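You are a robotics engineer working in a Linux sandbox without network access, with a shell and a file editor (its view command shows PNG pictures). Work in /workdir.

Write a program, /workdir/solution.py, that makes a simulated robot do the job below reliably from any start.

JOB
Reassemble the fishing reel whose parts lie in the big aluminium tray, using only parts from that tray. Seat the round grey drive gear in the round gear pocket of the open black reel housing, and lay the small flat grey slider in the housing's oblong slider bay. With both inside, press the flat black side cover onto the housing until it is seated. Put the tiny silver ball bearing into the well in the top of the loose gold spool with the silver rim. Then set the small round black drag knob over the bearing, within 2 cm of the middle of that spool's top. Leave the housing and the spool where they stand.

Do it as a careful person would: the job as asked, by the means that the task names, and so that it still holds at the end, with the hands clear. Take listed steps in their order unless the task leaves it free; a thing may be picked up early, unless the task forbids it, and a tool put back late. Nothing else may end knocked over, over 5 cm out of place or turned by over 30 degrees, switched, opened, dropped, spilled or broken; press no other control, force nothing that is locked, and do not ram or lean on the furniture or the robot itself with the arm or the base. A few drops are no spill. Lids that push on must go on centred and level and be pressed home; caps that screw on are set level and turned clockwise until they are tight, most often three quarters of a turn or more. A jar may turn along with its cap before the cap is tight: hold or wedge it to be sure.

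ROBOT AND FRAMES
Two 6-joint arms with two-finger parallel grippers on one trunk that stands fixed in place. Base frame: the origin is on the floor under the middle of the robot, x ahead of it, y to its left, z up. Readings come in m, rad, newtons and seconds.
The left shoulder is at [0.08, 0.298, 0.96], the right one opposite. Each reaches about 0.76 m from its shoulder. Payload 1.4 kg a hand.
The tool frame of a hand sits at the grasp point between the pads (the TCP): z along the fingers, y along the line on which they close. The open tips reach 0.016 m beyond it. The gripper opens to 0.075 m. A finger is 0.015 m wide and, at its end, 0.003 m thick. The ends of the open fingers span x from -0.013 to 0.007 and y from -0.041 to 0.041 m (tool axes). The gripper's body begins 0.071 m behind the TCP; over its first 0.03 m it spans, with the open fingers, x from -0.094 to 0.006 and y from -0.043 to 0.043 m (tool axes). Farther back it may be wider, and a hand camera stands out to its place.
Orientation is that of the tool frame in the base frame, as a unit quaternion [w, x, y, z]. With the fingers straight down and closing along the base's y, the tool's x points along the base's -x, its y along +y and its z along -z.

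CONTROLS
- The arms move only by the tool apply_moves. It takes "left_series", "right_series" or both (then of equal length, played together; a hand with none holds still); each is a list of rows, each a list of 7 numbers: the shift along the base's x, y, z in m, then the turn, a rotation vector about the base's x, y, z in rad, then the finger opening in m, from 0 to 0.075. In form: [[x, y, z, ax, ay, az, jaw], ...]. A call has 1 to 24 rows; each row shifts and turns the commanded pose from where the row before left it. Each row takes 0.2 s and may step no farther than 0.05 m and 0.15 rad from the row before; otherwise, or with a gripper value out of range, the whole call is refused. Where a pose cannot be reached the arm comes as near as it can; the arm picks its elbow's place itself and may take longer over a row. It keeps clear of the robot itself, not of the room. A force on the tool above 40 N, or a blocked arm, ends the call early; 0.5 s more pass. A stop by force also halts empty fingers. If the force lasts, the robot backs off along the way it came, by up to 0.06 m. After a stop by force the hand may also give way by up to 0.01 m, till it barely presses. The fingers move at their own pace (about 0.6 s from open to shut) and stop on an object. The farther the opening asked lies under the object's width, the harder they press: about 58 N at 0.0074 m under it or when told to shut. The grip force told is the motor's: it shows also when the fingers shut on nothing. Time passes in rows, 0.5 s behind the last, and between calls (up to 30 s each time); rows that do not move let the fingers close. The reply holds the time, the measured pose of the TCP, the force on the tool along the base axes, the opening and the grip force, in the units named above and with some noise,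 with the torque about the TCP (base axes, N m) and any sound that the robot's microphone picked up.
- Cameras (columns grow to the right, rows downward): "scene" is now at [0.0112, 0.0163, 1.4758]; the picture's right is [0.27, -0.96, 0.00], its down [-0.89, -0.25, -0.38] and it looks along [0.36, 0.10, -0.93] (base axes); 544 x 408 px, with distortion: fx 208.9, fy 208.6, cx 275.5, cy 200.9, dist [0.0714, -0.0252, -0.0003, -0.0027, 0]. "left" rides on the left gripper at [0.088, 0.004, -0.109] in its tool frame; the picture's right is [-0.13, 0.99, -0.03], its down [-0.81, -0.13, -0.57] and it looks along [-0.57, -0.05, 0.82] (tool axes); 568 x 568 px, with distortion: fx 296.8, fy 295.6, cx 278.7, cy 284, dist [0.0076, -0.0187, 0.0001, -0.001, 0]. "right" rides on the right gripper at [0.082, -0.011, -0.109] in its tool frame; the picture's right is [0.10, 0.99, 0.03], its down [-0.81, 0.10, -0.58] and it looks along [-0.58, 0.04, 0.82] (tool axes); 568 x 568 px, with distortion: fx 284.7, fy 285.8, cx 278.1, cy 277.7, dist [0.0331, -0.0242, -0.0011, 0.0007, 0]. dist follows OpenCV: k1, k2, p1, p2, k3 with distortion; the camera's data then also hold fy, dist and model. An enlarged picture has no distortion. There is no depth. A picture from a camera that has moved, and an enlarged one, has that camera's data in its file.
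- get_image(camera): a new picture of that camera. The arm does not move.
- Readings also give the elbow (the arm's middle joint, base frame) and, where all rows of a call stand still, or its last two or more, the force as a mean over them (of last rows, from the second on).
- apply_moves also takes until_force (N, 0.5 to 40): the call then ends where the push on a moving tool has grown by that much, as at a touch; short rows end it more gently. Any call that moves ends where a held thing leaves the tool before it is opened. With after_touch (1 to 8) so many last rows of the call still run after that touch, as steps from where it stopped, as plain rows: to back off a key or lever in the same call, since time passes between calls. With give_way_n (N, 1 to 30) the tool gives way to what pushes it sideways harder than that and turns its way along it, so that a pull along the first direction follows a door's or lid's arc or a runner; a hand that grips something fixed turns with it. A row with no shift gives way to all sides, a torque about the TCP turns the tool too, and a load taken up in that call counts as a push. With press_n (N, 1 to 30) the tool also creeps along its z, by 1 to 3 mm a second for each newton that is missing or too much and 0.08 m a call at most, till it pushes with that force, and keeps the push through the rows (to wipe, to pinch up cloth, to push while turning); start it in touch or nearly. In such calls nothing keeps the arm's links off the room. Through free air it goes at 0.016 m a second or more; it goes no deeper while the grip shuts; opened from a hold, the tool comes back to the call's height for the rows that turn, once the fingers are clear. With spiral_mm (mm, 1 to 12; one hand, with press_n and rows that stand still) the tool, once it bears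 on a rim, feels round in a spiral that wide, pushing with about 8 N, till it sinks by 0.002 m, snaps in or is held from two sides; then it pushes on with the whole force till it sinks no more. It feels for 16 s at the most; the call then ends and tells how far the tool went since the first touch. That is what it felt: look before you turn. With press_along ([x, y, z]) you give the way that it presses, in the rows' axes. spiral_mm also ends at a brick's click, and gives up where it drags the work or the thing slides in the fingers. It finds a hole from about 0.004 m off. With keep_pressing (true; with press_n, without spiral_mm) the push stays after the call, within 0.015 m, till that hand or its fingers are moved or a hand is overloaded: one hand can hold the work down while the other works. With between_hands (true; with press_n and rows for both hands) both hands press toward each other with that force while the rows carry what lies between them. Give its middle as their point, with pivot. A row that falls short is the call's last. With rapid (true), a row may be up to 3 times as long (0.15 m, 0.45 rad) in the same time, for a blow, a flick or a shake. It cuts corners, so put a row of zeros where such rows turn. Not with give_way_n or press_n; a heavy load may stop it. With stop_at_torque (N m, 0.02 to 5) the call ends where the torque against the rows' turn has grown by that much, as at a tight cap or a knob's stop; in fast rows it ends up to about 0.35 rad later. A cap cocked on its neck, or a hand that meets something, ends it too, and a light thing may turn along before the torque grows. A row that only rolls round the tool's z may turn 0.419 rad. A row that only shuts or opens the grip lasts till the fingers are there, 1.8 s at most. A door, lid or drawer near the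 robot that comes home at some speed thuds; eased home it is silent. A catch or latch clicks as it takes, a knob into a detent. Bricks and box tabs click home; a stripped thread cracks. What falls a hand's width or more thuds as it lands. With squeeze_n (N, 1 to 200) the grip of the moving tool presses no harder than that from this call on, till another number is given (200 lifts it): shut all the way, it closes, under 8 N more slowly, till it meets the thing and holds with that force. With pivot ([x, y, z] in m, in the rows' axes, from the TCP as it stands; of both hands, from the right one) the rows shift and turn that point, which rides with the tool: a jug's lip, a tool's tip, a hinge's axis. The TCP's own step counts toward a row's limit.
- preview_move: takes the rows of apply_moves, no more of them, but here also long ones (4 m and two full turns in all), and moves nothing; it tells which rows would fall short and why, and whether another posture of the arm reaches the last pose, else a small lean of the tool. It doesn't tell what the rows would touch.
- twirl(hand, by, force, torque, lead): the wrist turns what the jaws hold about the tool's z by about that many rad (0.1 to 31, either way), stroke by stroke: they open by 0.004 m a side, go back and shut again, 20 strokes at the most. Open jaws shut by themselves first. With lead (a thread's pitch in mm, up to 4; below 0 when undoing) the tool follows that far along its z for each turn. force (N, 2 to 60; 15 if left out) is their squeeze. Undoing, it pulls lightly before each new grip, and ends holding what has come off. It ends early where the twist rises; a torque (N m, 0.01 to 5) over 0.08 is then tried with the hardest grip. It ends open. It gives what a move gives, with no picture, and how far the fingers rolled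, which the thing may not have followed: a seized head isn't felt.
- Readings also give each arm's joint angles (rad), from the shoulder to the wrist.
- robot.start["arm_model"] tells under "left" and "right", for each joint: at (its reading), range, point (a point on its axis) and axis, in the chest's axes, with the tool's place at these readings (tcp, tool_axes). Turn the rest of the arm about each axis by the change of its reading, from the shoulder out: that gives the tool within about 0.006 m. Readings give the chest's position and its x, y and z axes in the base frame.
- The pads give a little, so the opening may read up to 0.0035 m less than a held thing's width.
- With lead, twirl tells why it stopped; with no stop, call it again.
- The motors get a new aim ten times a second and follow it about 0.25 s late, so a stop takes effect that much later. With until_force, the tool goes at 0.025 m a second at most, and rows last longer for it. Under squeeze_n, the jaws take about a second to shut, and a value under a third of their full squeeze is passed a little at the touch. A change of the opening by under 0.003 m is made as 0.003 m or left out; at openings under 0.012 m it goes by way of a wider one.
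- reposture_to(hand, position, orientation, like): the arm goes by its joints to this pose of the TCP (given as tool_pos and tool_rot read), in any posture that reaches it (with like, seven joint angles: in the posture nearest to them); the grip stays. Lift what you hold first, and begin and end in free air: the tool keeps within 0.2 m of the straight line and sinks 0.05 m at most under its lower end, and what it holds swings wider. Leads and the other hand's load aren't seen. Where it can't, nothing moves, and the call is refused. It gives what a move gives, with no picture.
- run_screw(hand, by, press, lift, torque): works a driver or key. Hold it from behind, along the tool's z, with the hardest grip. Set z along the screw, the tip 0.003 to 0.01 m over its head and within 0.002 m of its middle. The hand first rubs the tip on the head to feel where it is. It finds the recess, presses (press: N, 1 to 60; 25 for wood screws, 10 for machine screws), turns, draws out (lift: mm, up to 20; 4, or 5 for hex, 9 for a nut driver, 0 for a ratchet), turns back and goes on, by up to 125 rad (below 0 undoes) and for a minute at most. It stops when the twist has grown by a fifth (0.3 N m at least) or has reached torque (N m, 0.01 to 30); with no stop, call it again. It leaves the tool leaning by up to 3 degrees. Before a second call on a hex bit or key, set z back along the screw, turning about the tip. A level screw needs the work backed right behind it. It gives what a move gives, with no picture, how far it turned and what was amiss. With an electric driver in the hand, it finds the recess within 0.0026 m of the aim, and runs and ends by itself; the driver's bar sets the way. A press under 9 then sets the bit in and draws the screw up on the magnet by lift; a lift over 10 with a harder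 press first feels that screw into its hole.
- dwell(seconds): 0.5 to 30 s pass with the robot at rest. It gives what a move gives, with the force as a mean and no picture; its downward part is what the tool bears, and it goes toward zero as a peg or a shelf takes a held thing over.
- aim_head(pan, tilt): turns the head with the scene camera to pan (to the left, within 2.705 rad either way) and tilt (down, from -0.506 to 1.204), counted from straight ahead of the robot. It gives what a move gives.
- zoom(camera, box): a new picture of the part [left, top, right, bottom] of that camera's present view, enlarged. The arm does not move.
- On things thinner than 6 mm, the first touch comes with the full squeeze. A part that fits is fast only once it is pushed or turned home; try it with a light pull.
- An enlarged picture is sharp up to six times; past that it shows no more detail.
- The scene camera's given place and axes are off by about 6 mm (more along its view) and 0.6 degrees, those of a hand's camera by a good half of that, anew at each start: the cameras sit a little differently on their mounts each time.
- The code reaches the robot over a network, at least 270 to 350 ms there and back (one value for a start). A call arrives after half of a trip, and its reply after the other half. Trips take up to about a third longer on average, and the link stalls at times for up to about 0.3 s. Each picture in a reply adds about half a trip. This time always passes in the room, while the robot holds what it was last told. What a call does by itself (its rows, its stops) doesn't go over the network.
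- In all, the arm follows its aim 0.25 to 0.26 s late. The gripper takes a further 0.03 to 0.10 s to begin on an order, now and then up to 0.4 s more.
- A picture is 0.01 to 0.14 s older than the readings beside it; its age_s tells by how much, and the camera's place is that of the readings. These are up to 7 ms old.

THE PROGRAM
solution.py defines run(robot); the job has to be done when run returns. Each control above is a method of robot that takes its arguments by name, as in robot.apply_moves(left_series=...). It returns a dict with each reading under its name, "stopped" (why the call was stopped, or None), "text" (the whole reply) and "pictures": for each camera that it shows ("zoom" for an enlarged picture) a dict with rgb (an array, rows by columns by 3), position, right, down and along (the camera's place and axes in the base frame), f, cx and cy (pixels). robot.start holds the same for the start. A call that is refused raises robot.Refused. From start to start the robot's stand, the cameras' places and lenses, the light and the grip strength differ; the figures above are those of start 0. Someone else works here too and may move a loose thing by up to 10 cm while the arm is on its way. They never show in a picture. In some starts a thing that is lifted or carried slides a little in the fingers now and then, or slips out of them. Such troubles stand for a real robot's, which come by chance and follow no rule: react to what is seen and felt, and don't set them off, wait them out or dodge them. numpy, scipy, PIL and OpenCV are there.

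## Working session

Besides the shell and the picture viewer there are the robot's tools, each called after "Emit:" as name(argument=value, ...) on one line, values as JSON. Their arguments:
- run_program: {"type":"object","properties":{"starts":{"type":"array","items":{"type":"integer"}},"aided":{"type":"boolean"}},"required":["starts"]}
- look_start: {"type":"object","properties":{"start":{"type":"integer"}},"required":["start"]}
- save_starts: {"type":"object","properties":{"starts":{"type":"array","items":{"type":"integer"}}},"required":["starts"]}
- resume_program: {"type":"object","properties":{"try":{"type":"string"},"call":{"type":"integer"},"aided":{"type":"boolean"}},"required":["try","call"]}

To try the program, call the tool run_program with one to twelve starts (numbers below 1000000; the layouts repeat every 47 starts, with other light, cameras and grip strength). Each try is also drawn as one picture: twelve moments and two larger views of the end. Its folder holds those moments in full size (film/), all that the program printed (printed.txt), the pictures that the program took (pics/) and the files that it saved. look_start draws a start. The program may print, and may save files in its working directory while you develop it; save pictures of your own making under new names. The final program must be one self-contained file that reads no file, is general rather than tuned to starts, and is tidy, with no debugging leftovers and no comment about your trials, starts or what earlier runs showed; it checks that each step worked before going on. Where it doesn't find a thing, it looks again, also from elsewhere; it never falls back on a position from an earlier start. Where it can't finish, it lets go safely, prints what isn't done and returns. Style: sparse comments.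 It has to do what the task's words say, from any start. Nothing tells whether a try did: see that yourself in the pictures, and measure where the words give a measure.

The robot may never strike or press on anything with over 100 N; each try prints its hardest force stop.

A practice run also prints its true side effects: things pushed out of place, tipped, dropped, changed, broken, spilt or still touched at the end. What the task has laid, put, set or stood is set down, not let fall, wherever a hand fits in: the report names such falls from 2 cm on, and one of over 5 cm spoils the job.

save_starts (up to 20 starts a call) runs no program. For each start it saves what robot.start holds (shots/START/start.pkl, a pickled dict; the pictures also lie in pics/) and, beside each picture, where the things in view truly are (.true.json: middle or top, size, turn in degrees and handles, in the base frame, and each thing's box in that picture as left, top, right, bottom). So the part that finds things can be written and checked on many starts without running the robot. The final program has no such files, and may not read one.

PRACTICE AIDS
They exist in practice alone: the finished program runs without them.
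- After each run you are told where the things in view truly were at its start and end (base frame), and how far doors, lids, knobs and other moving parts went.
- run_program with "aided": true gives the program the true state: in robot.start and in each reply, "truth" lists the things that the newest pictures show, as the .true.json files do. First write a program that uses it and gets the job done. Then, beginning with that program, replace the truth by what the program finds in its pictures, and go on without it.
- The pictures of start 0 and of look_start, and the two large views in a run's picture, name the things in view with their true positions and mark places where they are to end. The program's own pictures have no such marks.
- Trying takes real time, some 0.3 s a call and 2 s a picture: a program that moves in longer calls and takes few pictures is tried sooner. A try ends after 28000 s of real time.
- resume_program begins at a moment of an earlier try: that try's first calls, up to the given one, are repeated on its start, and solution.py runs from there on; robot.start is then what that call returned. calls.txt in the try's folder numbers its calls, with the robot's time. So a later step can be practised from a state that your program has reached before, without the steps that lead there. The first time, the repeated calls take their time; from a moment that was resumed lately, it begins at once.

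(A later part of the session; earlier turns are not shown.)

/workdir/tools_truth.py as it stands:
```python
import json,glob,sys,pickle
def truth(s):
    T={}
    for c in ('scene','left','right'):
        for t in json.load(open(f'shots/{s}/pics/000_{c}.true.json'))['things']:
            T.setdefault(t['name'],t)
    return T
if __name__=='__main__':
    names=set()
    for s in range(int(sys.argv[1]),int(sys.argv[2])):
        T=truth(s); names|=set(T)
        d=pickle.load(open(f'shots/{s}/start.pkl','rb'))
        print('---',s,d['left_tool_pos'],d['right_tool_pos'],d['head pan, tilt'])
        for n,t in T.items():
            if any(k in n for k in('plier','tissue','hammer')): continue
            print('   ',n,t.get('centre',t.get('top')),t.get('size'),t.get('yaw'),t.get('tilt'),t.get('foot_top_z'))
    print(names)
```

```bash
cd /workdir; cat > t1.py <<'E'
from tools_truth import *
import numpy as np
for s in range(50):
    T=truth(s)
    d=pickle.load(open(f'shots/{s}/start.pkl','rb'))
    H=T.get('open reel housing')
    if H is None: print(s,'no housing'); continue
    c=np.array(H['centre']); y=np.radians(H['yaw']+116)
    R=np.array([[np.cos(y),np.sin(y)],[-np.sin(y),np.cos(y)]])
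    out=f"{s:2d} H {c[0]:.3f} {c[1]:6.3f} z{H['foot_top_z'][0]:.3f} {H['yaw']:.0f}|"
    for n in ['main drive gear','oscillation slider','reel side cover','large ball bearing','loose drag knob','gold spool','aluminium work tray']:
        t=T.get(n)
        if t is None: out+=' '*15+'|'; continue
        p=R@(np.array(t['centre'])-c)[:2]*1000
        out+=f"{p[0]:5.0f}{p[1]:5.0f}{(t['yaw']-H['yaw']+180)%360-180:5.0f}|"
    print(out)
E
python3 t1.py
```

```text
 0 H 0.451  0.138 z0.765 -111|   41 -155  175|   34  -42   14|               | -145  -60    3|  -78  -13  -48| -136   64   26|               |
 1 H 0.538  0.068 z0.754 -114|   42 -155   57|   35  -42   14| -131  -13   26| -146  -66   30|  -80  -10 -117| -137   63   26|               |
 2 H 0.460  0.081 z0.754 -113|   41 -155   54|   39  -70   17|               | -144  -62   29|  -78  -14 -138| -136   63   26|               |
 3 H 0.504  0.007 z0.758 -118|   41 -154   37|   35  -42 -124|               | -151  -61    4|  -79  -13   23| -136   63   26|               |
 4 H 0.470  0.010 z0.757 -122|   43 -154   41|   36  -42    9| -130  -14   26| -148  -68   10|  -78  -14 -115| -136   62   26|               |
 5 H 0.443  0.110 z0.770 -115|   43 -154  178|   35  -41   23| -130  -14   26| -146  -65  179|  -80  -18   30| -137   61   26|               |
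 6 H 0.536  0.026 z0.769 -121|   43 -154   92|   35  -41   53| -130  -13   26| -142  -65   50|  -78  -14 -136| -136   62   26|  -65  -62   26|
 7 H 0.459  0.078 z0.755 -112|   42 -154 -140|   35  -42   60|               | -151  -64 -143|  -78  -14   43| -136   63   26|               |
 8 H 0.502  0.061 z0.763 -112|   42 -154  -79|   44  -57 -107| -130  -13   26| -150  -61 -138|  -80  -15  -60| -137   63   26|               |
 9 H 0.477  0.122 z0.770 -111|   42 -154  -89|   35  -41   63|               | -145  -64 -149|  -78  -13   79| -136   63   26|               |
10 H 0.436  0.128 z0.754 -113|   43 -154   79|   35  -42   14|               |               |  -78  -14  -70| -136   62   26|               |
11 H 0.539  0.051 z0.767 -116|   42 -155   32|   41  -47   25| -130  -14   26| -142  -66 -157|  -79  -14   86| -137   62   26|               |
12 H 0.449  0.016 z0.760 -122|   41 -156  -79|   36  -44 -123|               | -141  -62   24|  -78  -13  133| -135   63   26|               |
13 H 0.490 -0.005 z0.755 -121|   43 -155   48|   35  -42   14| -130  -14   26| -152  -64   38|  -79  -15  160| -137   61   26|  -66  -63   26|
14 H 0.468  0.082 z0.756 -114|   44 -154  138|   36  -41   14|               | -147  -67   59|  -79  -14   68| -137   62   26|               |
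15 H 0.451  0.079 z0.752 -118|   41 -154    8|   39  -52 -131| -131  -13   26| -151  -62 -143|  -79  -13    6| -136   63   26|               |
16 H 0.539  0.073 z0.760 -116|   43 -155   26|   41  -53   25| -130  -14   26| -150  -67 -151|  -78  -14 -140| -136   62   26|               |
17 H 0.458  0.014 z0.759 -122|   42 -154   27|   35  -42   14|               | -151  -64   31|  -79  -14   10| -137   62   26|               |
18 H 0.473  0.078 z0.756 -111|   44 -154  146|   36  -42 -114| -130  -15   26| -144  -68 -174|  -79  -14   50| -137   61   26|               |
19 H 0.496  0.039 z0.767 -121|   43 -155   90|   35  -42   14|               | -142  -65   25|  -78  -14  153| -137   62   26|               |
20 H 0.445  0.106 z0.757 -116|   42 -155   63|   42  -56   36|               | -143  -61   33|  -78  -13  -44| -136   63   26|               |
21 H 0.526  0.129 z0.754 -110|   41 -155 -136|   41  -67 -140| -130  -12   26| -151  -60   16|  -79  -14  -76| -136   63   26|               |
22 H 0.450  0.025 z0.769 -118|   41 -155  -32|   42  -57 -121| -131  -14   26| -147  -60 -172|  -79  -14  139| -136   62   26|               |
23 H 0.474  0.020 z0.759 -118|   42 -155   -5|   36  -43 -130|               | -141  -63 -125|  -79  -14  165| -136   62   26|               |
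24 H 0.495  0.101 z0.766 -111|   43 -155  148|   35  -43 -130| -130  -14   26| -150  -65   46|  -78  -11   94| -136   62   26|               |
25 H 0.457  0.073 z0.756 -120|   41 -155  -89|   41  -46 -133| -130  -12   26| -145  -64   14|  -78  -10   -4| -136   64   26|               |
26 H 0.533 -0.004 z0.758 -120|   41 -155  104|   41  -44 -128|               | -144  -63   34|  -79  -14  107| -136   64   26|               |
27 H 0.453  0.011 z0.772 -121|   43 -154   81|   42  -56   19| -130  -13   26| -147  -68   26|  -78  -14 -108| -136   62   26|               |
28 H 0.505 -0.008 z0.769 -118|   40 -155 -136|   34  -42   14| -131  -12   26| -143  -59   16|  -79  -17 -111| -136   64   26|  -66  -61   26|
29 H 0.515  0.036 z0.767 -117|   43 -154   32|   36  -42 -122| -130  -12   26| -151  -61   52|  -78  -13   70| -136   64   26|               |
30 H 0.535  0.075 z0.758 -115|   43 -154 -130|   35  -41   14| -130  -14   26| -143  -60 -148|  -78  -14   36| -137   62   26|               |
31 H 0.434  0.095 z0.760 -109|   41 -155   29|   35  -42   14|               | -143  -58 -149|  -78  -14  169| -135   64   26|               |
32 H 0.471  0.025 z0.766 -117|   42 -154  -82|   35  -41   28| -130  -12   26| -144  -64   46|  -81  -19  -88| -136   64   26|               |
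33 H 0.510  0.041 z0.759 -119|   41 -154 -178|   34  -41   14|               | -146  -59   50|  -78  -13 -115| -136   64   26|               |
34 H 0.445  0.066 z0.753 -115|   41 -155    5|   34  -42   14|               | -144  -58   -2|  -79  -13  163| -137   63   26|               |
35 H 0.488  0.038 z0.769 -114|   42 -156 -175|   39  -52   44|               | -149  -64   14|  -79  -14  143| -136   63   26|               |
36 H 0.511  0.046 z0.754 -117|   43 -154   79|   35  -41   15|               | -150  -67 -155|  -79  -13  -50| -137   63   26|               |
37 H 0.452 -0.010 z0.761 -122|   41 -155  -79|   35  -42   14| -130  -12   26| -140  -62 -163|  -78  -13  -72| -135   64   26|               |
38 H 0.507 -0.025 z0.756 -121|   44 -154  148|   36  -41   14|               | -148  -65   54|  -78  -15  -64| -137   61   26|               |
39 H 0.508  0.019 z0.756 -119|   41 -154   83|   39  -53    8|               | -144  -63    4|  -79  -13  -83| -136   63   26|               |
40 H 0.509  0.070 z0.771 -116|   41 -155  137|   40  -39   28| -130  -13   26| -144  -59 -157|  -79  -14  -95| -136   63   26|               |
41 H 0.499  0.067 z0.765 -116|   43 -154   68|   35  -42   60| -130  -13   26| -150  -66   34|  -78  -14   54| -137   62   26|  -65  -62   26|
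42 H 0.484  0.021 z0.759 -118|   41 -155   58|   42  -52   29| -131  -14   26| -144  -62   24|  -79  -14  100| -136   62   26|               |
43 H 0.490  0.031 z0.753 -119|   42 -154   -2|   35  -41   20| -131  -13   26| -143  -67   19|  -78  -13 -180| -136   63   26|               |
44 H 0.494  0.132 z0.767 -110|   42 -155  -96|   35  -42   51| -130  -13   26| -149  -61   32|  -79  -14  102| -136   62   26|               |
45 H 0.475  0.071 z0.760 -117|   44 -154   24|   36  -41   14|               | -147  -67 -134|  -78  -14  133| -136   62   26|               |
46 H 0.492  0.078 z0.758 -114|   41 -155 -122|   35  -41   14| -131  -12   26| -151  -59   12|  -80  -10   24| -136   64   26|               |
47 H 0.451  0.138 z0.764 -111|   41 -155  175|   34  -42   14| -130  -13   26| -145  -61    3|  -78  -13  -48| -136   63   26|               |
48 H 0.538  0.068 z0.767 -114|   42 -155   57|   35  -42   14|               | -146  -66   30|  -80  -10 -117| -137   63   26|               |
49 H 0.460  0.081 z0.753 -113|   41 -155   54|   39  -70   17| -130  -12   26| -144  -62   29|  -78  -14 -138| -136   63   26|               |
```

```bash
cd /workdir; mkdir -p dev; cat > dev/base.py <<'E'
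import numpy as np, pickle, os, time, sys
from scipy.spatial.transform import Rotation as Rot
DOWN=np.array([[-1.,0,0],[0,1,0],[0,0,-1]])
def Rz(a): return Rot.from_rotvec([0,0,a]).as_matrix()
def Ry(a): return Rot.from_rotvec([0,a,0]).as_matrix()
def Rx(a): return Rot.from_rotvec([a,0,0]).as_matrix()
class Arm:
    def __init__(s,robot,side='left'):
        s.r=robot; s.side=side; s.last=robot.start; s.jaw=s.last[side+'_finger_gap']; s.log=[]; s.T={}
        s.note(robot.start)
    def note(s,r):
        t=r.get('truth')
        if t:
            if isinstance(t,dict): t=t.get('things',[])
            for x in t: s.T[x['name']]=x
    @property
    def p(s): return np.array(s.last[s.side+'_tool_pos'])
    @property
    def R(s):
        q=s.last[s.side+'_tool_rot']; return Rot.from_quat([q[1],q[2],q[3],q[0]]).as_matrix()
    def rows(s,rows,**k):
        s.last=s.r.apply_moves(**{s.side+'_series':[[float(v) for v in r] for r in rows]},**k); s.note(s.last); return s.last
    def shift(s,d,w=(0,0,0),step=0.03,tail=0,**k):
        d=np.array(d,float);w=np.array(w,float)
        n=int(max(1,np.ceil(np.linalg.norm(d)/step),np.ceil(np.linalg.norm(w)/0.12)))
        rows=[[*(d/n),*(w/n),s.jaw]]*n+[[0]*6+[s.jaw]]*tail
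        for i in range(0,len(rows),24): r=s.rows(rows[i:i+24],**k)
        return r
    def goto(s,p,R,**k):
        return s.shift(np.array(p)-s.p,Rot.from_matrix(R@s.R.T).as_rotvec(),**k)
    def pic(s,tag,box=None,cam=None):
        cam=cam or s.side
        r=s.r.get_image(camera=cam) if box is None else s.r.zoom(camera=cam,box=[int(v) for v in box])
        s.note(r)
        P=dict(r['pictures'][cam if box is None else 'zoom']); P['tag']=tag; P['box']=box
        P['read']={k:v for k,v in s.last.items() if k not in('pictures','text','truth','arm_model')}
        P['read2']={k:v for k,v in r.items() if k not in('pictures','text','truth')}
        P['truth']=dict(s.T)
        s.log.append(P); return P
    def save(s): pickle.dump(s.log,open('log.pkl','wb'))
def proj(P,X):
    d=np.array(X)-P['position']; z=d@P['along']
    return np.array([P['cx']+P['f']*(d@P['right'])/z,P['cy']+P.get('fy',P['f'])*(d@P['down'])/z])
def boxat(uv,h):
    u=np.clip(uv[0],h,568-h);v=np.clip(uv[1],h,568-h); return [u-h,v-h,u+h,v+h]
E
cat dev/base.py > solution.py; cat >> solution.py <<'E'
def run(robot):
    print(os.getcwd(),os.listdir('.'),os.path.exists('/workdir/dev'),sys.version)
    print(type(robot.start['truth']), str(robot.start['truth'])[:300])
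    a=Arm(robot)
    H=np.array(a.T['open reel housing']['centre'])
    r=a.goto([H[0]-0.0,H[1]-0.05,H[2]+0.12],DOWN)
    print(r['text'][:1500]); print(r.keys(), r['pictures'].keys())
    for i in range(3):
        r=a.shift([0,0,0]); print(a.p, r['left_tool_rot'])
    P=a.pic('over')
    print(P['read2'])
    for n,h in [('gear pocket',90),('main drive gear',70),('oscillation slider',70),('reel side cover',100),('gold spool',90),('loose drag knob',60),('large ball bearing',48)]:
        if n not in a.T: print('no',n); continue
        c=np.array(a.T[n].get('centre',a.T[n].get('top')))
        for off in ([0.07,0,0.055],[0,0,0.05]):
            g=c+off; g[2]=H[2]+off[2]
            a.goto(g,DOWN); print(n,g,a.p-g,Rot.from_matrix(a.R@DOWN.T).as_rotvec(),a.last['left_wrist_force'])
            P=a.pic(n)
            Z=a.pic(n+' zoom',boxat(proj(P,c),h))
    print({k:v for k,v in Z.items() if k not in('rgb','truth','read','read2')},Z['rgb'].shape)
    a.save()
E
```

```text
(no output)
```

Emit:
run_program(starts=[5], aided=true)

```text
start 5: the program ran to its end; ended at 36 s after 47 calls; force stops 0; side effects: none; picture: runs/004_start5/film.png
truly, at the start (base frame, m): main drive gear middle [0.489, -0.043, 0.779], turned 63.0 degrees; gear pocket top [0.466, 0.116, 0.773], turned -115.0 degrees; oscillation slider middle [0.479, 0.07, 0.775], turned -92.0 degrees; slider bay top [0.474, 0.132, 0.778], turned -115.0 degrees; open reel housing middle [0.443, 0.11, 0.779], turned -115.0 degrees; large ball bearing middle [0.298, 0.042, 0.772], turned 64.0 degrees; gold spool well top [0.305, 0.169, 0.794], turned -88.0 degrees; loose drag knob middle [0.363, 0.091, 0.775], turned -85.0 degrees; gold spool middle [0.305, 0.169, 0.787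], turned -89.0 degrees; green handled pliers handle middle [0.328, -0.331, 0.773], turned to 0.0 degrees (shut 0.0, open 32.0); green handled pliers middle [0.334, -0.318, 0.773], turned -165.0 degrees; folded used tissue middle [0.387, 0.166, 0.773], its own corners [[0.38, 0.198, 0.771], [0.377, 0.198, 0.771], [0.377, 0.197, 0.772], [0.38, 0.198, 0.772]], 29% lying open; fresh tissue middle [0.461, -0.463, 0.807], its own corners [[0.513, -0.41, 0.808], [0.391, -0.437, 0.81], [0.408, -0.514, 0.796], [0.53, -0.487, 0.798]], 100% lying open; yellow lined reel crank middle [0.464, 0.259, 0.782], turned to 0.0 degrees (shut 0.0, open 360.0); striped tissue pack middle [0.458, -0.432, 0.786]; reel side cover middle [0.313, 0.094, 0.775], turned -89.0 degrees
truly, at the end (base frame, m): main drive gear middle [0.489, -0.043, 0.779], turned 63.0 degrees; gear pocket top [0.466, 0.116, 0.773], turned -115.0 degrees; oscillation slider middle [0.479, 0.07, 0.775], turned -92.0 degrees; slider bay top [0.474, 0.132, 0.778], turned -115.0 degrees; open reel housing middle [0.443, 0.11, 0.779], turned -115.0 degrees; large ball bearing middle [0.298, 0.042, 0.772], turned 64.0 degrees; gold spool well top [0.305, 0.169, 0.794], turned -88.0 degrees; loose drag knob middle [0.363, 0.091, 0.775], turned -85.0 degrees; gold spool middle [0.305, 0.169, 0.787], turned -89.0 degrees; greasy tissue shred middle [0.292, 0.007, 0.773], turned -128.0 degrees; reel side cover middle [0.313, 0.094, 0.775], turned -89.0 degrees; greasy tissue shred middle [0.351, 0.029, 0.774], turned -171.0 degrees; sandpaper strip middle [0.339, 0.006, 0.771], turned -136.0 degrees; sandpaper strip middle [0.305, -0.023, 0.771], turned -124.0 degrees; sandpaper strip middle [0.369, 0.022, 0.771], turned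 164.0 degrees; greasy tissue shred middle [0.367, -0.002, 0.774], turned -170.0 degrees
truly, parts that move: green handled pliers handle turns from 0 (shut) to 32 (open) degrees: 0 at the start, 0 to 0 on the way, 0 at the end; yellow lined reel crank turns from 0 (shut) to 360 (open) degrees: 0 at the start, 0 to 0 on the way, 0 at the end
'right_tool_rot', 'right_wrist_force', 'right_wrist_torque', 'right_finger_gap', 'right_grasp_force', 'right_joint angles', 'right_elbow', "left joints allow a turn about the tool's z of", 'chest position', 'chest axes', 'head pan, tilt', 'truth', 'pictures']) dict_keys([])
[0.4445 0.0602 0.9043] [0.003, 0.002, 1.0, -0.003]
[0.4445 0.0602 0.9043] [0.003, 0.002, 1.0, -0.003]
[0.4445 0.0602 0.9043] [0.003, 0.002, 1.0, -0.003]
{'stopped': None, 'taken': ''}
gear pocket [0.536 0.116 0.834] [-0.0614 -0.0388  0.0463] [-0.00599996 -0.00599996  0.00399997] [6.9, -2.6, 0.7]
gear pocket [0.466 0.116 0.829] [-0.0047  0.0008 -0.0103] [ 0.00599985  0.01599959 -0.0039999 ] [8.4, -3.8, -0.2]
main drive gear [ 0.559 -0.043  0.834] [-0.0706  0.1195 -0.0041] [ 0.00399997  0.00399997 -0.00799994] [-0.7, 0.9, 1.8]
main drive gear [ 0.489 -0.043  0.829] [0.0013 0.115  0.0027] [-0.00399996 -0.00999989 -0.00399996] [-3.1, 1.3, 0.5]
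oscillation slider [0.549 0.07  0.834] [-0.0574  0.0013 -0.0032] [-0.00599985 -0.01599961 -0.00199995] [-3.0, 2.1, 0.3]
oscillation slider [0.479 0.07  0.829] [-0.0025  0.003  -0.015 ] [ 0.01399894  0.02599803 -0.00599955] [7.7, -3.3, -0.9]
reel side cover [0.383 0.094 0.834] [ 0.0033 -0.0028  0.0056] [-0.00199999 -0.00199999  0.00599998] [4.6, -1.6, -2.6]
reel side cover [0.313 0.094 0.829] [ 0.0004 -0.0002  0.0025] [-0.002  0.     0.002] [4.1, -2.6, -1.5]
gold spool [0.375 0.169 0.834] [-0.0031 -0.0029  0.0048] [-0.00599974 -0.02199904  0.00199991] [-4.6, 1.2, -1.0]
gold spool [0.305 0.169 0.829] [ 0.0038  0.0029 -0.0035] [ 0.00799973  0.01799939 -0.00399987] [5.3, -2.2, -1.5]
loose drag knob [0.433 0.091 0.834] [-0.0018  0.0015  0.0047] [-0.00799974 -0.01799941 -0.00199993] [-8.1, 4.8, -0.7]
loose drag knob [0.363 0.091 0.829] [-0.0007 -0.0004 -0.0069] [0.00799982 0.01399969 0.00199996] [5.0, -2.6, -0.8]
large ball bearing [0.368 0.042 0.834] [ 0.0012 -0.0025  0.0066] [-0.0099998  -0.01199976  0.        ] [-3.9, 2.0, 1.2]
large ball bearing [0.298 0.042 0.829] [-0.0003  0.001  -0.0043] [ 0.00999974  0.01399964 -0.0039999 ] [4.8, -2.7, -1.8]
{'position': array([0.2134, 0.0492, 0.9353]), 'right': array([0.1521, 0.9883, 0.0131]), 'down': array([ 0.7757, -0.1275,  0.6181]), 'along': array([ 0.6126, -0.084 , -0.786 ]), 'f': 1657.8, 'cx': 250.6, 'cy': 598.5, 'age_s': 0.14, 'tag': 'large ball bearing zoom', 'box': [np.float64(236.00150179860492), np.float64(174.25469407343195), np.float64(332.0015017986049), np.float64(270.25469407343195)]} (568, 568, 3)
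```

```bash
cd /workdir; ls runs/004_start5 runs/004_start5/pics | head -60; head -c 3500 runs/004_start5/printed.txt; head -20 runs/004_start5/calls.txt
```

```text
runs/004_start5:
calls.txt
film
film.png
log.pkl
pics
printed.txt
solution.py

runs/004_start5/pics:
000_left.json
000_left.png
000_right.json
000_right.png
000_scene.json
000_scene.png
006_left.json
006_left.png
008_left.json
008_left.png
009_zoom.json
009_zoom.png
011_left.json
011_left.png
012_zoom.json
012_zoom.png
015_left.json
015_left.png
016_zoom.json
016_zoom.png
018_left.json
018_left.png
019_zoom.json
019_zoom.png
021_left.json
021_left.png
022_zoom.json
022_zoom.png
025_left.json
025_left.png
026_zoom.json
026_zoom.png
028_left.json
028_left.png
029_zoom.json
029_zoom.png
031_left.json
031_left.png
032_zoom.json
032_zoom.png
035_left.json
035_left.png
036_zoom.json
036_zoom.png
038_left.json
038_left.png
039_zoom.json
039_zoom.png
042_left.json
042_left.png
/workdir/runs/004_start5 ['.link', 'solution.py', 'printed.txt', 'pics'] True 3.13.15 (main, Aug  5 2026, 12:25:43) [GCC 15.3.0]
<class 'list'> [{'name': 'main drive gear', 'centre': [0.489, -0.043, 0.779], 'size': [0.027, 0.027, 0.017], 'yaw': 63.0, 'tilt': 0, 'foot_top_z': [0.77, 0.787]}, {'name': 'gear pocket', 'top': [0.466, 0.116, 0.773], 'size': [0.028, 0.028], 'yaw': -115.0}, {'name': 'oscillation slider', 'centre': [0.479, 0.07, 0.7
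clock: 2.3
left_tool_pos: [0.4445, 0.0603, 0.9042]
left_tool_rot: [0.003, 0.002, 1.0, -0.003]
left_wrist_force: [-8.4, 5.1, -2.3]
left_wrist_torque: [-0.06, -0.03, -0.03]
left_finger_gap: 0.075
left_grasp_force: 0.0
left_joint angles: [0.51, 0.984, 0.0, 0.674, 1.477, 1.567, 0.504]
left_elbow: [0.269, 0.1829, 1.106]
right_tool_pos: [0.293, -0.4147, 0.9567]
right_tool_rot: [-0.001, 0.003, 1.0, -0.006]
right_wrist_force: [-0.8, -0.8, -1.5]
right_wrist_torque: [-0.02, 0.02, 0.01]
right_finger_gap: 0.075
right_grasp_force: 0.1
right_joint angles: [-0.386, 0.106, 0.0, 1.805, 1.227, 1.583, -0.38]
right_elbow: [0.1051, -0.3181, 1.2221]
left joints allow a turn about the tool's z of: [2.618, -1.571]
chest position: [-0.0001, 0.0001, 0.96]
chest axes: [[1.0, 0.0, 0.0], [0.0, 1.0, 0.0], [0.0, 0.0, 1.0]]
head pan, tilt: [0.408, 1.1]
dict_keys(['stopped', 'text', 'clock', 'left_tool_pos', 'left_tool_rot', 'left_wrist_force', 'left_wrist_torque', 'left_finger_gap', 'left_grasp_force', 'left_joint angles', 'left_elbow', 'right_tool_pos', 'right_tool_rot', 'right_wrist_force', 'right_wrist_torque', 'right_finger_gap', 'right_grasp_force', 'right_joint angles', 'right_elbow', "left joints allow a turn about the tool's z of", 'chest position', 'chest axes', 'head pan, tilt', 'truth', 'pictures']) dict_keys([])
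[0.4445 0.0602 0.9043] [0.003, 0.002, 1.0, -0.003]
[0.4445 0.0602 0.9043] [0.003, 0.002, 1.0, -0.003]
[0.4445 0.0602 0.9043] [0.003, 0.002, 1.0, -0.003]
{'stopped': None, 'taken': ''}
gear pocket [0.536 0.116 0.834] [-0.0614 -0.0388  0.0463] [-0.00599996 -0.00599996  0.00399997] [6.9, -2.6, 0.7]
gear pocket [0.466 0.116 0.829] [-0.0047  0.0008 -0.0103] [ 0.00599985  0.01599959 -0.0039999 ] [8.4, -3.8, -0.2]
main drive gear [ 0.559 -0.043  0.834] [-0.0706  0.1195 -0.0041] [ 0.00399997  0.00399997 -0.00799994] [-0.7, 0.9, 1.8]
main drive gear [ 0.489 -0.043  0.829] [0.0013 0.115  0.0027] [-0.00399996 -0.00999989 -0.00399996] [-3.1, 1.3, 0.5]
oscillation slider [0.549 0.07  0.834] [-0.0574  0.0013 -0.0032] [-0.00599985 -0.01599961 -0.00199995] [-3.0, 2.1, 0.3]
oscillation slider [0.479 0.07  0.829] [-0.0025  0.003  -0.015 ] [ 0.01399894  0.02599803 -0.00599955] [7.7, -3.3, -0.9]
reel side cover [0.383 0.094 0.834] [ 0.0033 -0.0028  0.0056] [-0.00199999 -0.00199999  0.00599998] [4.6, -1.6, -2.6]
reel side cover [0.313 0.094 0.829] [ 0.0004 -0.0002  0.0025] [-0.002  0.     0.002] [4.1, -2.6, -1.5]
gold spool [0.375 0.169 0.834] [-0.0031 -0.0029  0.0048] [-0.00599974 -0.02199904  0.00199991] [-4.6, 1.2, -1.0]
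gold spool [0.305 0.169 0.829] [ 0.0038  0.0029 -0.0035] [ 0.00799973  0.01799939 -0.00399987] [5.3, -2.2, -1.5]
loose drag knob [0.433 0.091 0.834] [-0.0018  0.0015  0.0047] [-0.00799974 -0.01799941 -0.00199993] [-8.1, 4.8, -0.7]
loose drag knob [0.363 0.091 0.829] [-0.0007 -0.0004 -0.0069] [0.00799982 0.01399969 0.00199996] [5.0, -2.6, -0.8]
large ball bearing [0.368 0.042 0.834] [ 0.0012 -0.0025  0.0066] [-0.0099998  -0.01199976  0.        ] [-3.9, 2.0, 1.2]
large ball bearing [0.298 0.042 0.829] [-0.0003  0.01 2.3 s apply_moves
2 3.3 s apply_moves
3 4.2 s apply_moves
4 5.2 s apply_moves
5 5.5 s get_image
6 7.0 s apply_moves
7 7.3 s get_image
8 7.7 s zoom
9 9.3 s apply_moves
10 9.5 s get_image
11 10.0 s zoom
12 11.3 s apply_moves
13 11.6 s get_image
14 12.0 s zoom
15 13.1 s apply_moves
16 13.4 s get_image
17 13.8 s zoom
18 14.9 s apply_moves
19 15.2 s get_image
20 15.6 s zoom
```

View /workdir/runs/004_start5/film.png

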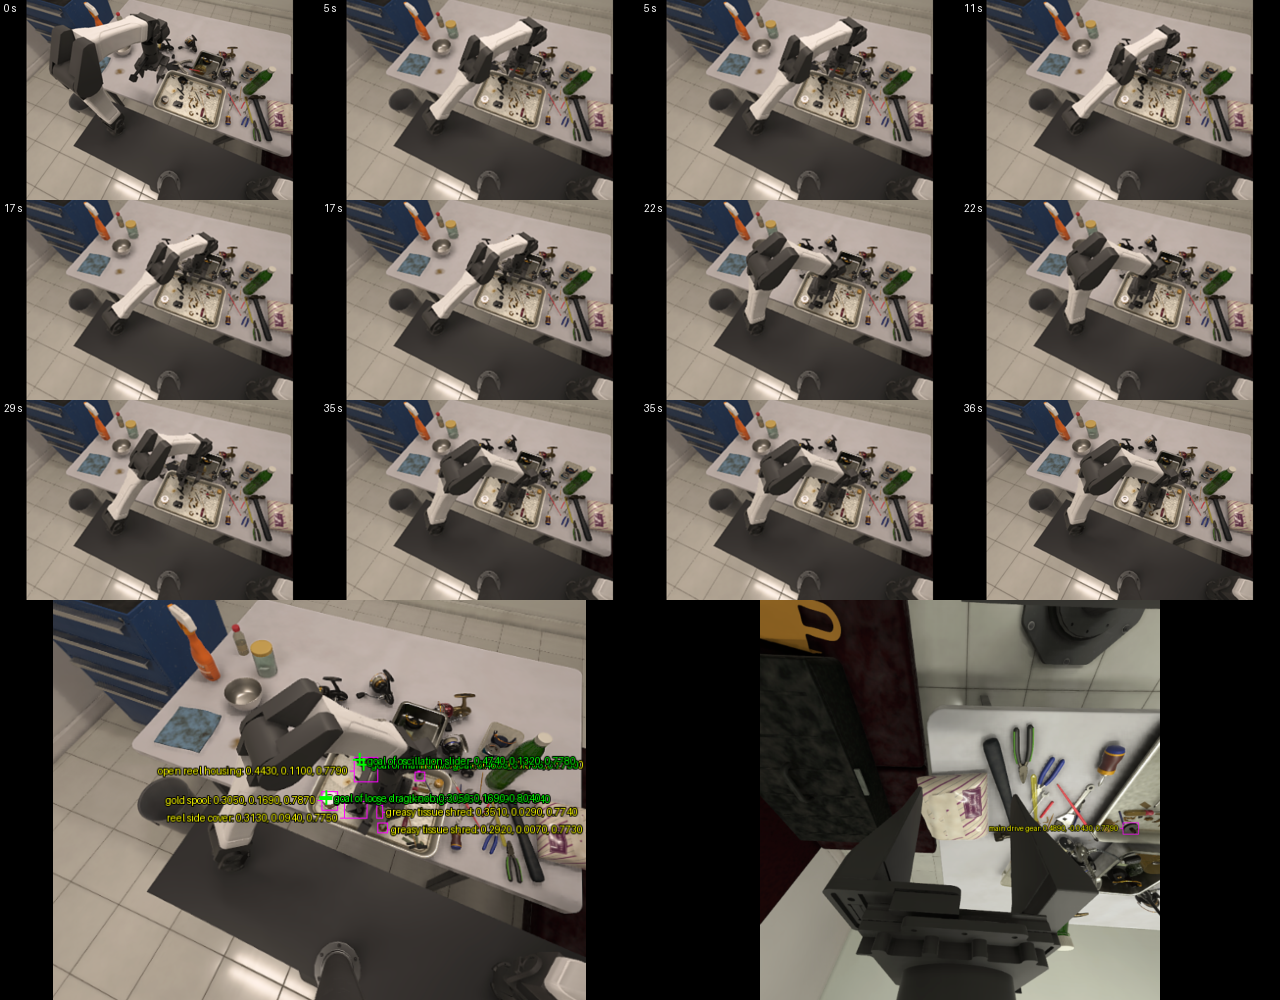

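```bash
cd /workdir; cat > dev/mont.py <<'E'
import sys,pickle,numpy as np,cv2
def mont(ims,name,cols=3,size=None,labels=None,gamma=1):
    out=[]
    for i,im in enumerate(ims):
        im=np.ascontiguousarray(im)
        if im.ndim==2: im=np.dstack([im]*3)
        im=np.clip(im,0,255).astype(np.uint8)
        if gamma!=1: im=(255*(im/255.)**gamma).astype(np.uint8)
        if size: im=cv2.resize(im,(size,size) if np.isscalar(size) else size,interpolation=cv2.INTER_AREA)
        if labels: cv2.putText(im,str(labels[i]),(3,14),0,0.45,(255,255,0),1)
        out.append(im)
    h=max(i.shape[0] for i in out);w=max(i.shape[1] for i in out)
    rows=(len(out)+cols-1)//cols
    W=np.zeros((rows*h,cols*w,3),np.uint8)
    for i,im in enumerate(out): W[i//cols*h:i//cols*h+im.shape[0],i%cols*w:i%cols*w+im.shape[1]]=im
    cv2.imwrite(name,W[...,::-1])
if __name__=='__main__':
    L=pickle.load(open(sys.argv[1]+'/log.pkl','rb'))
    idx=eval(sys.argv[2]); idx=[i for i in idx if i<len(L)]
    mont([L[i]['rgb'] for i in idx],'/workdir/m.png',int(sys.argv[3]),int(sys.argv[4]) or None,[f"{i} {L[i]['tag']}" for i in idx],float(sys.argv[5]) if len(sys.argv)>5 else 1)
E
python3 dev/mont.py runs/004_start5 "[0,3,4,10,14,18]" 3 0 0.7
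```

```text
(no output)
```

View /workdir/m.png

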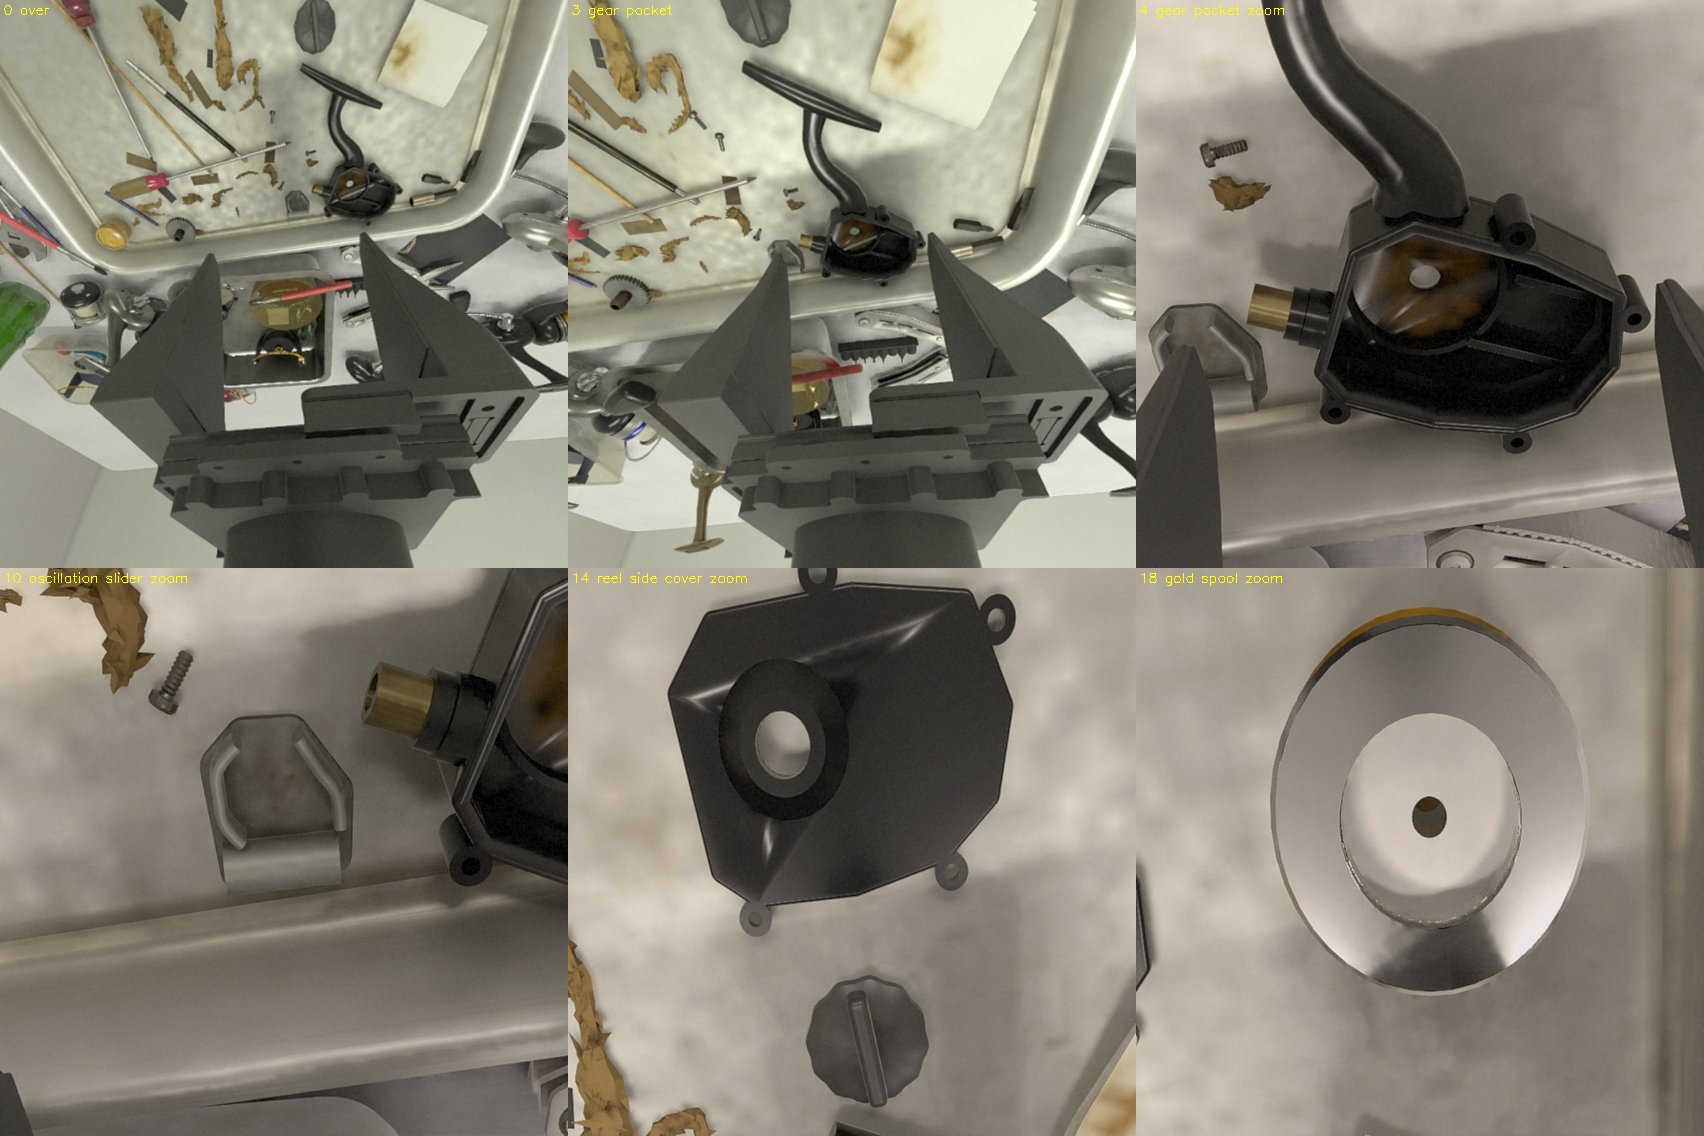

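```bash
cd /workdir; python3 dev/mont.py runs/004_start5 "[6,8,16,20,24,28]" 3 0 0.7
```

```text
(no output)
```

View /workdir/m.png

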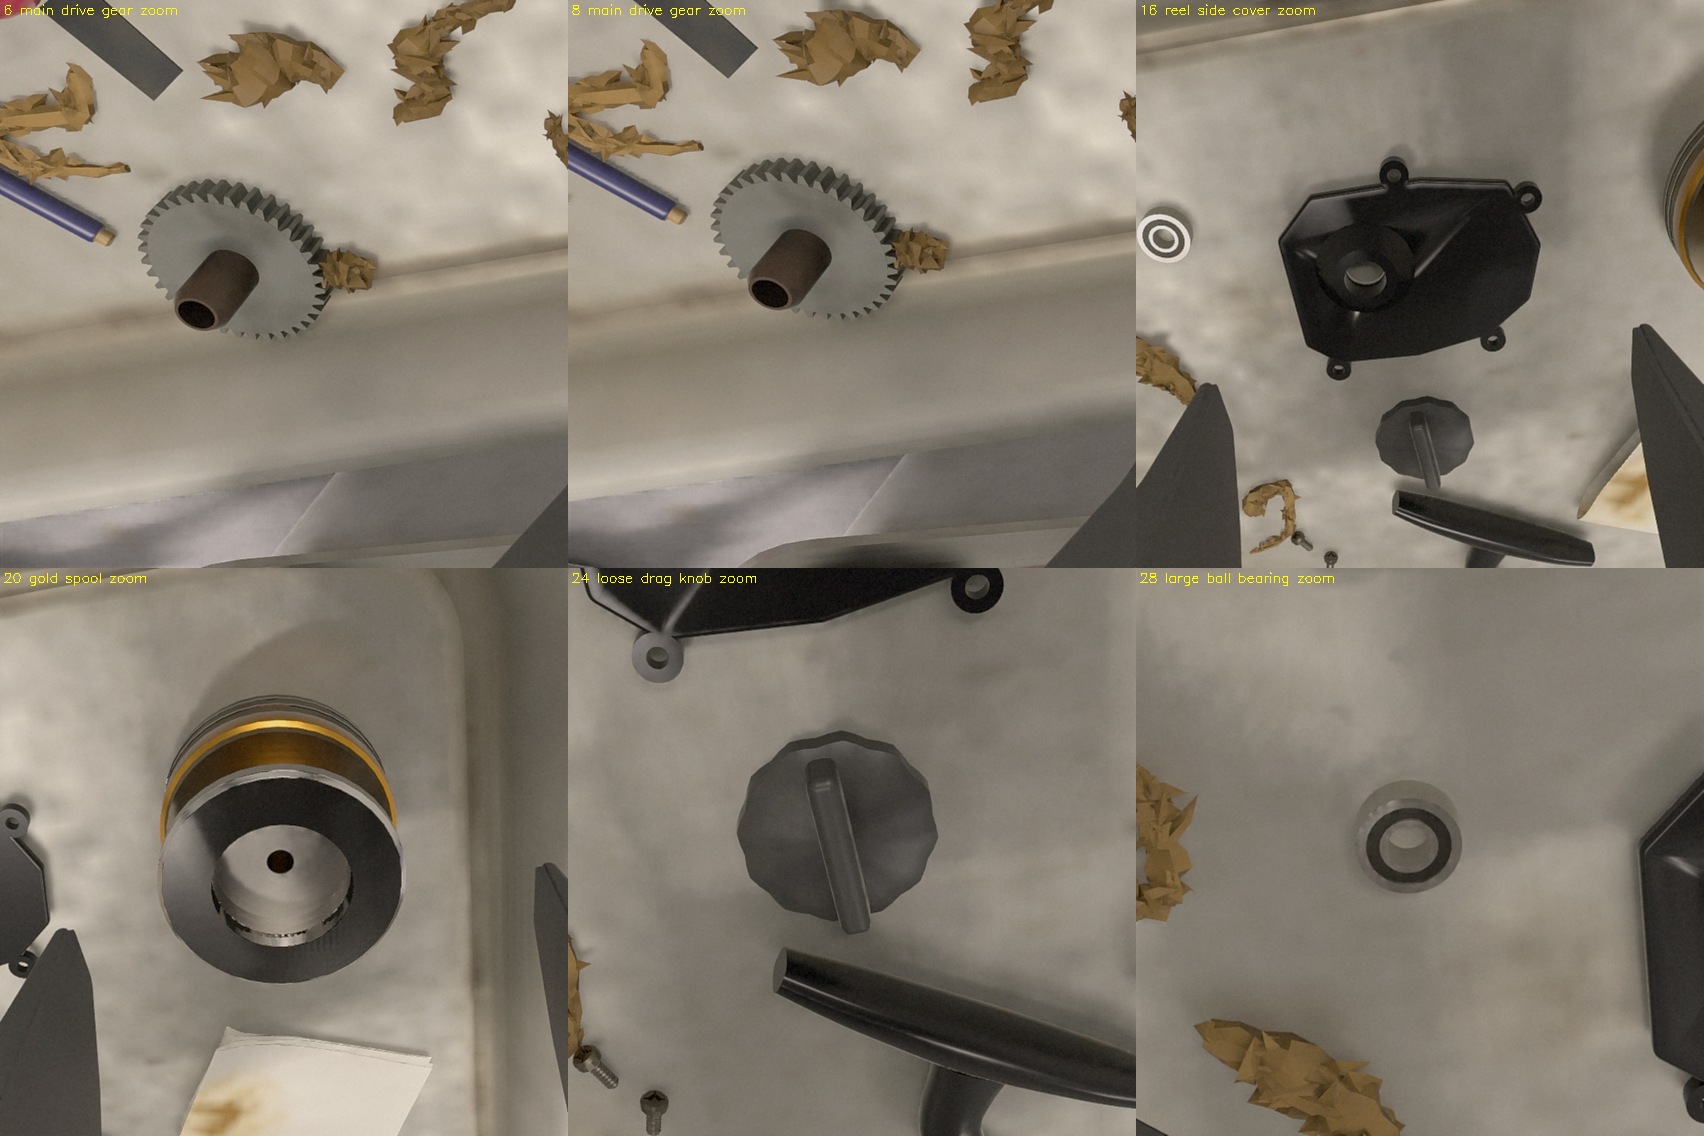

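```bash
cd /workdir; cat > dev/kin.py <<'E'
class Kin:
    J=[0,1,3,4,5,6]
    def __init__(s,start,side):
        m=start['arm_model'][side]; c=np.array(start['chest position'])
        s.at=np.array(m['at'])[s.J]; s.lim=np.array(m['range'])[s.J]
        s.pt=np.array(m['point'])[s.J]+c; ax=np.array(m['axis'])[s.J]; s.ax=ax/np.linalg.norm(ax,axis=1)[:,None]
        s.tcp=np.array(m['tcp'])+c; s.R0=Rot.from_matrix(np.array(m['tool_axes']).T).as_matrix()
    def fk(s,q,jac=False):
        R=np.eye(3);t=np.zeros(3);A=[];P=[]
        for a,p,M in zip(s.ax,s.pt,Rot.from_rotvec(s.ax*(q-s.at)[:,None]).as_matrix()):
            A.append(R@a);P.append(R@p+t); t=t+R@(p-M@p);R=R@M
        p=R@s.tcp+t
        if not jac: return p,R@s.R0
        A=np.array(A); return p,R@s.R0,np.vstack([np.cross(A,p-np.array(P)).T,A.T])
    def ik(s,p,R,q):
        q=np.array(q,float)
        for _ in range(60):
            p1,R1,J=s.fk(q,True); e=np.r_[p-p1,Rot.from_matrix(R@R1.T).as_rotvec()]
            if np.abs(e).max()<1e-6: break
            d=np.linalg.solve(J.T@J+1e-6*np.eye(6),J.T@e); q+=d*min(1,0.3/np.abs(d).max()); q[2]=max(q[2],0.27)
        return q,np.abs(e).max()<1e-4 and np.all(q>s.lim[:,0]) and np.all(q<s.lim[:,1])
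E
cat dev/base.py dev/kin.py > dev/lib.py; cat > t2.py <<'E'
import sys; sys.path.insert(0,'dev')
from lib import *
np.set_printoptions(precision=4,suppress=True,linewidth=160)
st=pickle.load(open('shots/5/start.pkl','rb')); K=Kin(st,'left')
L=pickle.load(open('runs/004_start5/log.pkl','rb'))
for P in L[::4]:
    r=P['read']; q=np.array(r['left_joint angles'])[K.J]; p,R=K.fk(q); Q=r['left_tool_rot']
    R1=Rot.from_quat([*Q[1:],Q[0]]).as_matrix()
    C=np.array([P['right'],P['down'],P['along']]).T
    print(q,(p-r['left_tool_pos'])*1000,Rot.from_matrix(R@R1.T).as_rotvec(),R1.T@(P['position']-r['left_tool_pos']),Rot.from_matrix(R1.T@C).as_rotvec())
for yaw in (0,20,40,60,90,110):
  out=[]
  for tilt in (-25,-15,0,10,20,30,35,40):
    best=0;q=np.array([0,1,0.8,1.3,1.57,0])
    for r in np.arange(0.4,0.75,0.005):
        q1,ok=K.ik(np.array([0.06+r,0.3,0.80]),Rz(np.radians(yaw))@Ry(-np.radians(tilt))@DOWN,q)
        if ok and q1[2]>0.5: best=r;q=q1
    out.append(best)
  print(yaw,np.array(out))
E
python3 t2.py
```

```text
[0.51  0.984 0.674 1.477 1.567 0.504] [-0.6909  0.0303 -0.2181] [-0.0005  0.0021 -0.0019] [ 0.0859  0.0071 -0.1097] [-0.5072 -0.5812  1.6481]
[0.391 0.976 1.035 1.148 1.573 0.387] [ 0.0124  0.2109 -0.5327] [ 0.0026 -0.0007  0.0001] [ 0.0859  0.0065 -0.1092] [-0.5103 -0.577   1.6469]
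[0.449 1.311 0.321 1.497 1.573 0.447] [-0.0856  0.0068  0.1417] [ 0.0005 -0.0023  0.0021] [ 0.0861  0.0068 -0.1097] [-0.5103 -0.5804  1.6461]
[0.459 1.225 0.571 1.375 1.571 0.454] [-0.2621 -0.1963  0.1674] [-0.0009  0.0003  0.0011] [ 0.0862  0.0069 -0.1096] [-0.5075 -0.5772  1.6473]
[0.606 0.476 1.843 0.82  1.569 0.607] [-0.2263 -0.1763  0.0532] [-0.001  -0.0011 -0.0009] [ 0.0862  0.0072 -0.109 ] [-0.5088 -0.5799  1.647 ]
[0.414 0.37  2.037 0.756 1.571 0.408] [-0.8398  0.1155 -0.3913] [ 0.0007  0.0016 -0.0019] [ 0.0864  0.0069 -0.1093] [-0.5077 -0.5792  1.6501]
[0.543 0.653 1.6   0.904 1.569 0.545] [-0.1444  0.0332 -0.0144] [-0.0016  0.0001  0.0001] [ 0.0859  0.0074 -0.1097] [-0.5071 -0.5793  1.6477]
[0.738 0.571 1.728 0.86  1.567 0.735] [-0.2099  0.2212 -0.4814] [-0.0011  0.0015  0.0011] [ 0.0859  0.007  -0.1093] [-0.5072 -0.58    1.6469]
0 [0.    0.42  0.48  0.52  0.565 0.605 0.625 0.645]
20 [0.    0.425 0.48  0.52  0.56  0.6   0.62  0.64 ]
40 [0.4   0.44  0.49  0.52  0.555 0.585 0.6   0.62 ]
60 [0.44  0.465 0.5   0.52  0.545 0.565 0.57  0.58 ]
90 [0.51  0.515 0.52  0.52  0.52  0.515 0.515 0.51 ]
110 [0.56  0.55  0.535 0.525 0.505 0.    0.    0.   ]
```

```bash
cd /workdir; cat >> dev/lib.py <<'E'
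class Arm2(Arm):
    def __init__(s,robot,side):
        super().__init__(robot,side); s.K=Kin(robot.start,side); s.cp=s.p; s.cR=s.R; s.hist=[]
    @property
    def q(s): return np.array(s.last[s.side+'_joint angles'])[Kin.J]
    def rows(s,rows,**k):
        for r in rows: s.cp=s.cp+r[:3]; s.cR=Rot.from_rotvec(r[3:6]).as_matrix()@s.cR
        r=super().rows(rows,**k)
        s.hist.append(dict(cp=s.cp,cR=s.cR,p=s.p,R=s.R,q=s.q,F=r[s.side+'_wrist_force'],M=r[s.side+'_wrist_torque'],t=r['clock'],stopped=r['stopped']))
        return r
    def cmd(s,p,R,**k): return s.shift(np.array(p)-s.cp,Rot.from_matrix(R@s.cR.T).as_rotvec(),**k)
    def lag(s):
        return s.K.ik(s.cp,s.cR,s.q)[0]-s.K.ik(s.p,s.R,s.q)[0]
def ori(yaw,tilt): return Rz(np.radians(yaw))@Ry(-np.radians(tilt))@DOWN
np.set_printoptions(precision=2,suppress=True,linewidth=200)
E
cat > solution.py <<'E'
import sys; sys.path.insert(0,'/workdir/dev')
from lib import *
def run(robot):
    a=Arm2(robot,'left')
    def show(t): print(t,'cmd',(a.cp-g)*1000,'p',(a.p-g)*1000,'lag',a.lag()*1000,'F',a.last['left_wrist_force'])
    g=np.array([0.50,0.08,0.86])
    a.cmd(g,ori(-25,22)); show('go')
    a.last=robot.dwell(seconds=5); show('dwell')
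    for ax in range(3):
        for sg,n in ((1,6),(-1,12),(1,6)):
            for i in range(n):
                a.shift(np.eye(3)[ax]*0.002*sg); show(f'{ax} {sg:2d}')
    print(robot.preview_move(left_series=[[0.2,0,0,0,0,0,0.075]]))
    pickle.dump(a.hist,open('hist.pkl','wb'))
E
```

```text
(no output)
```

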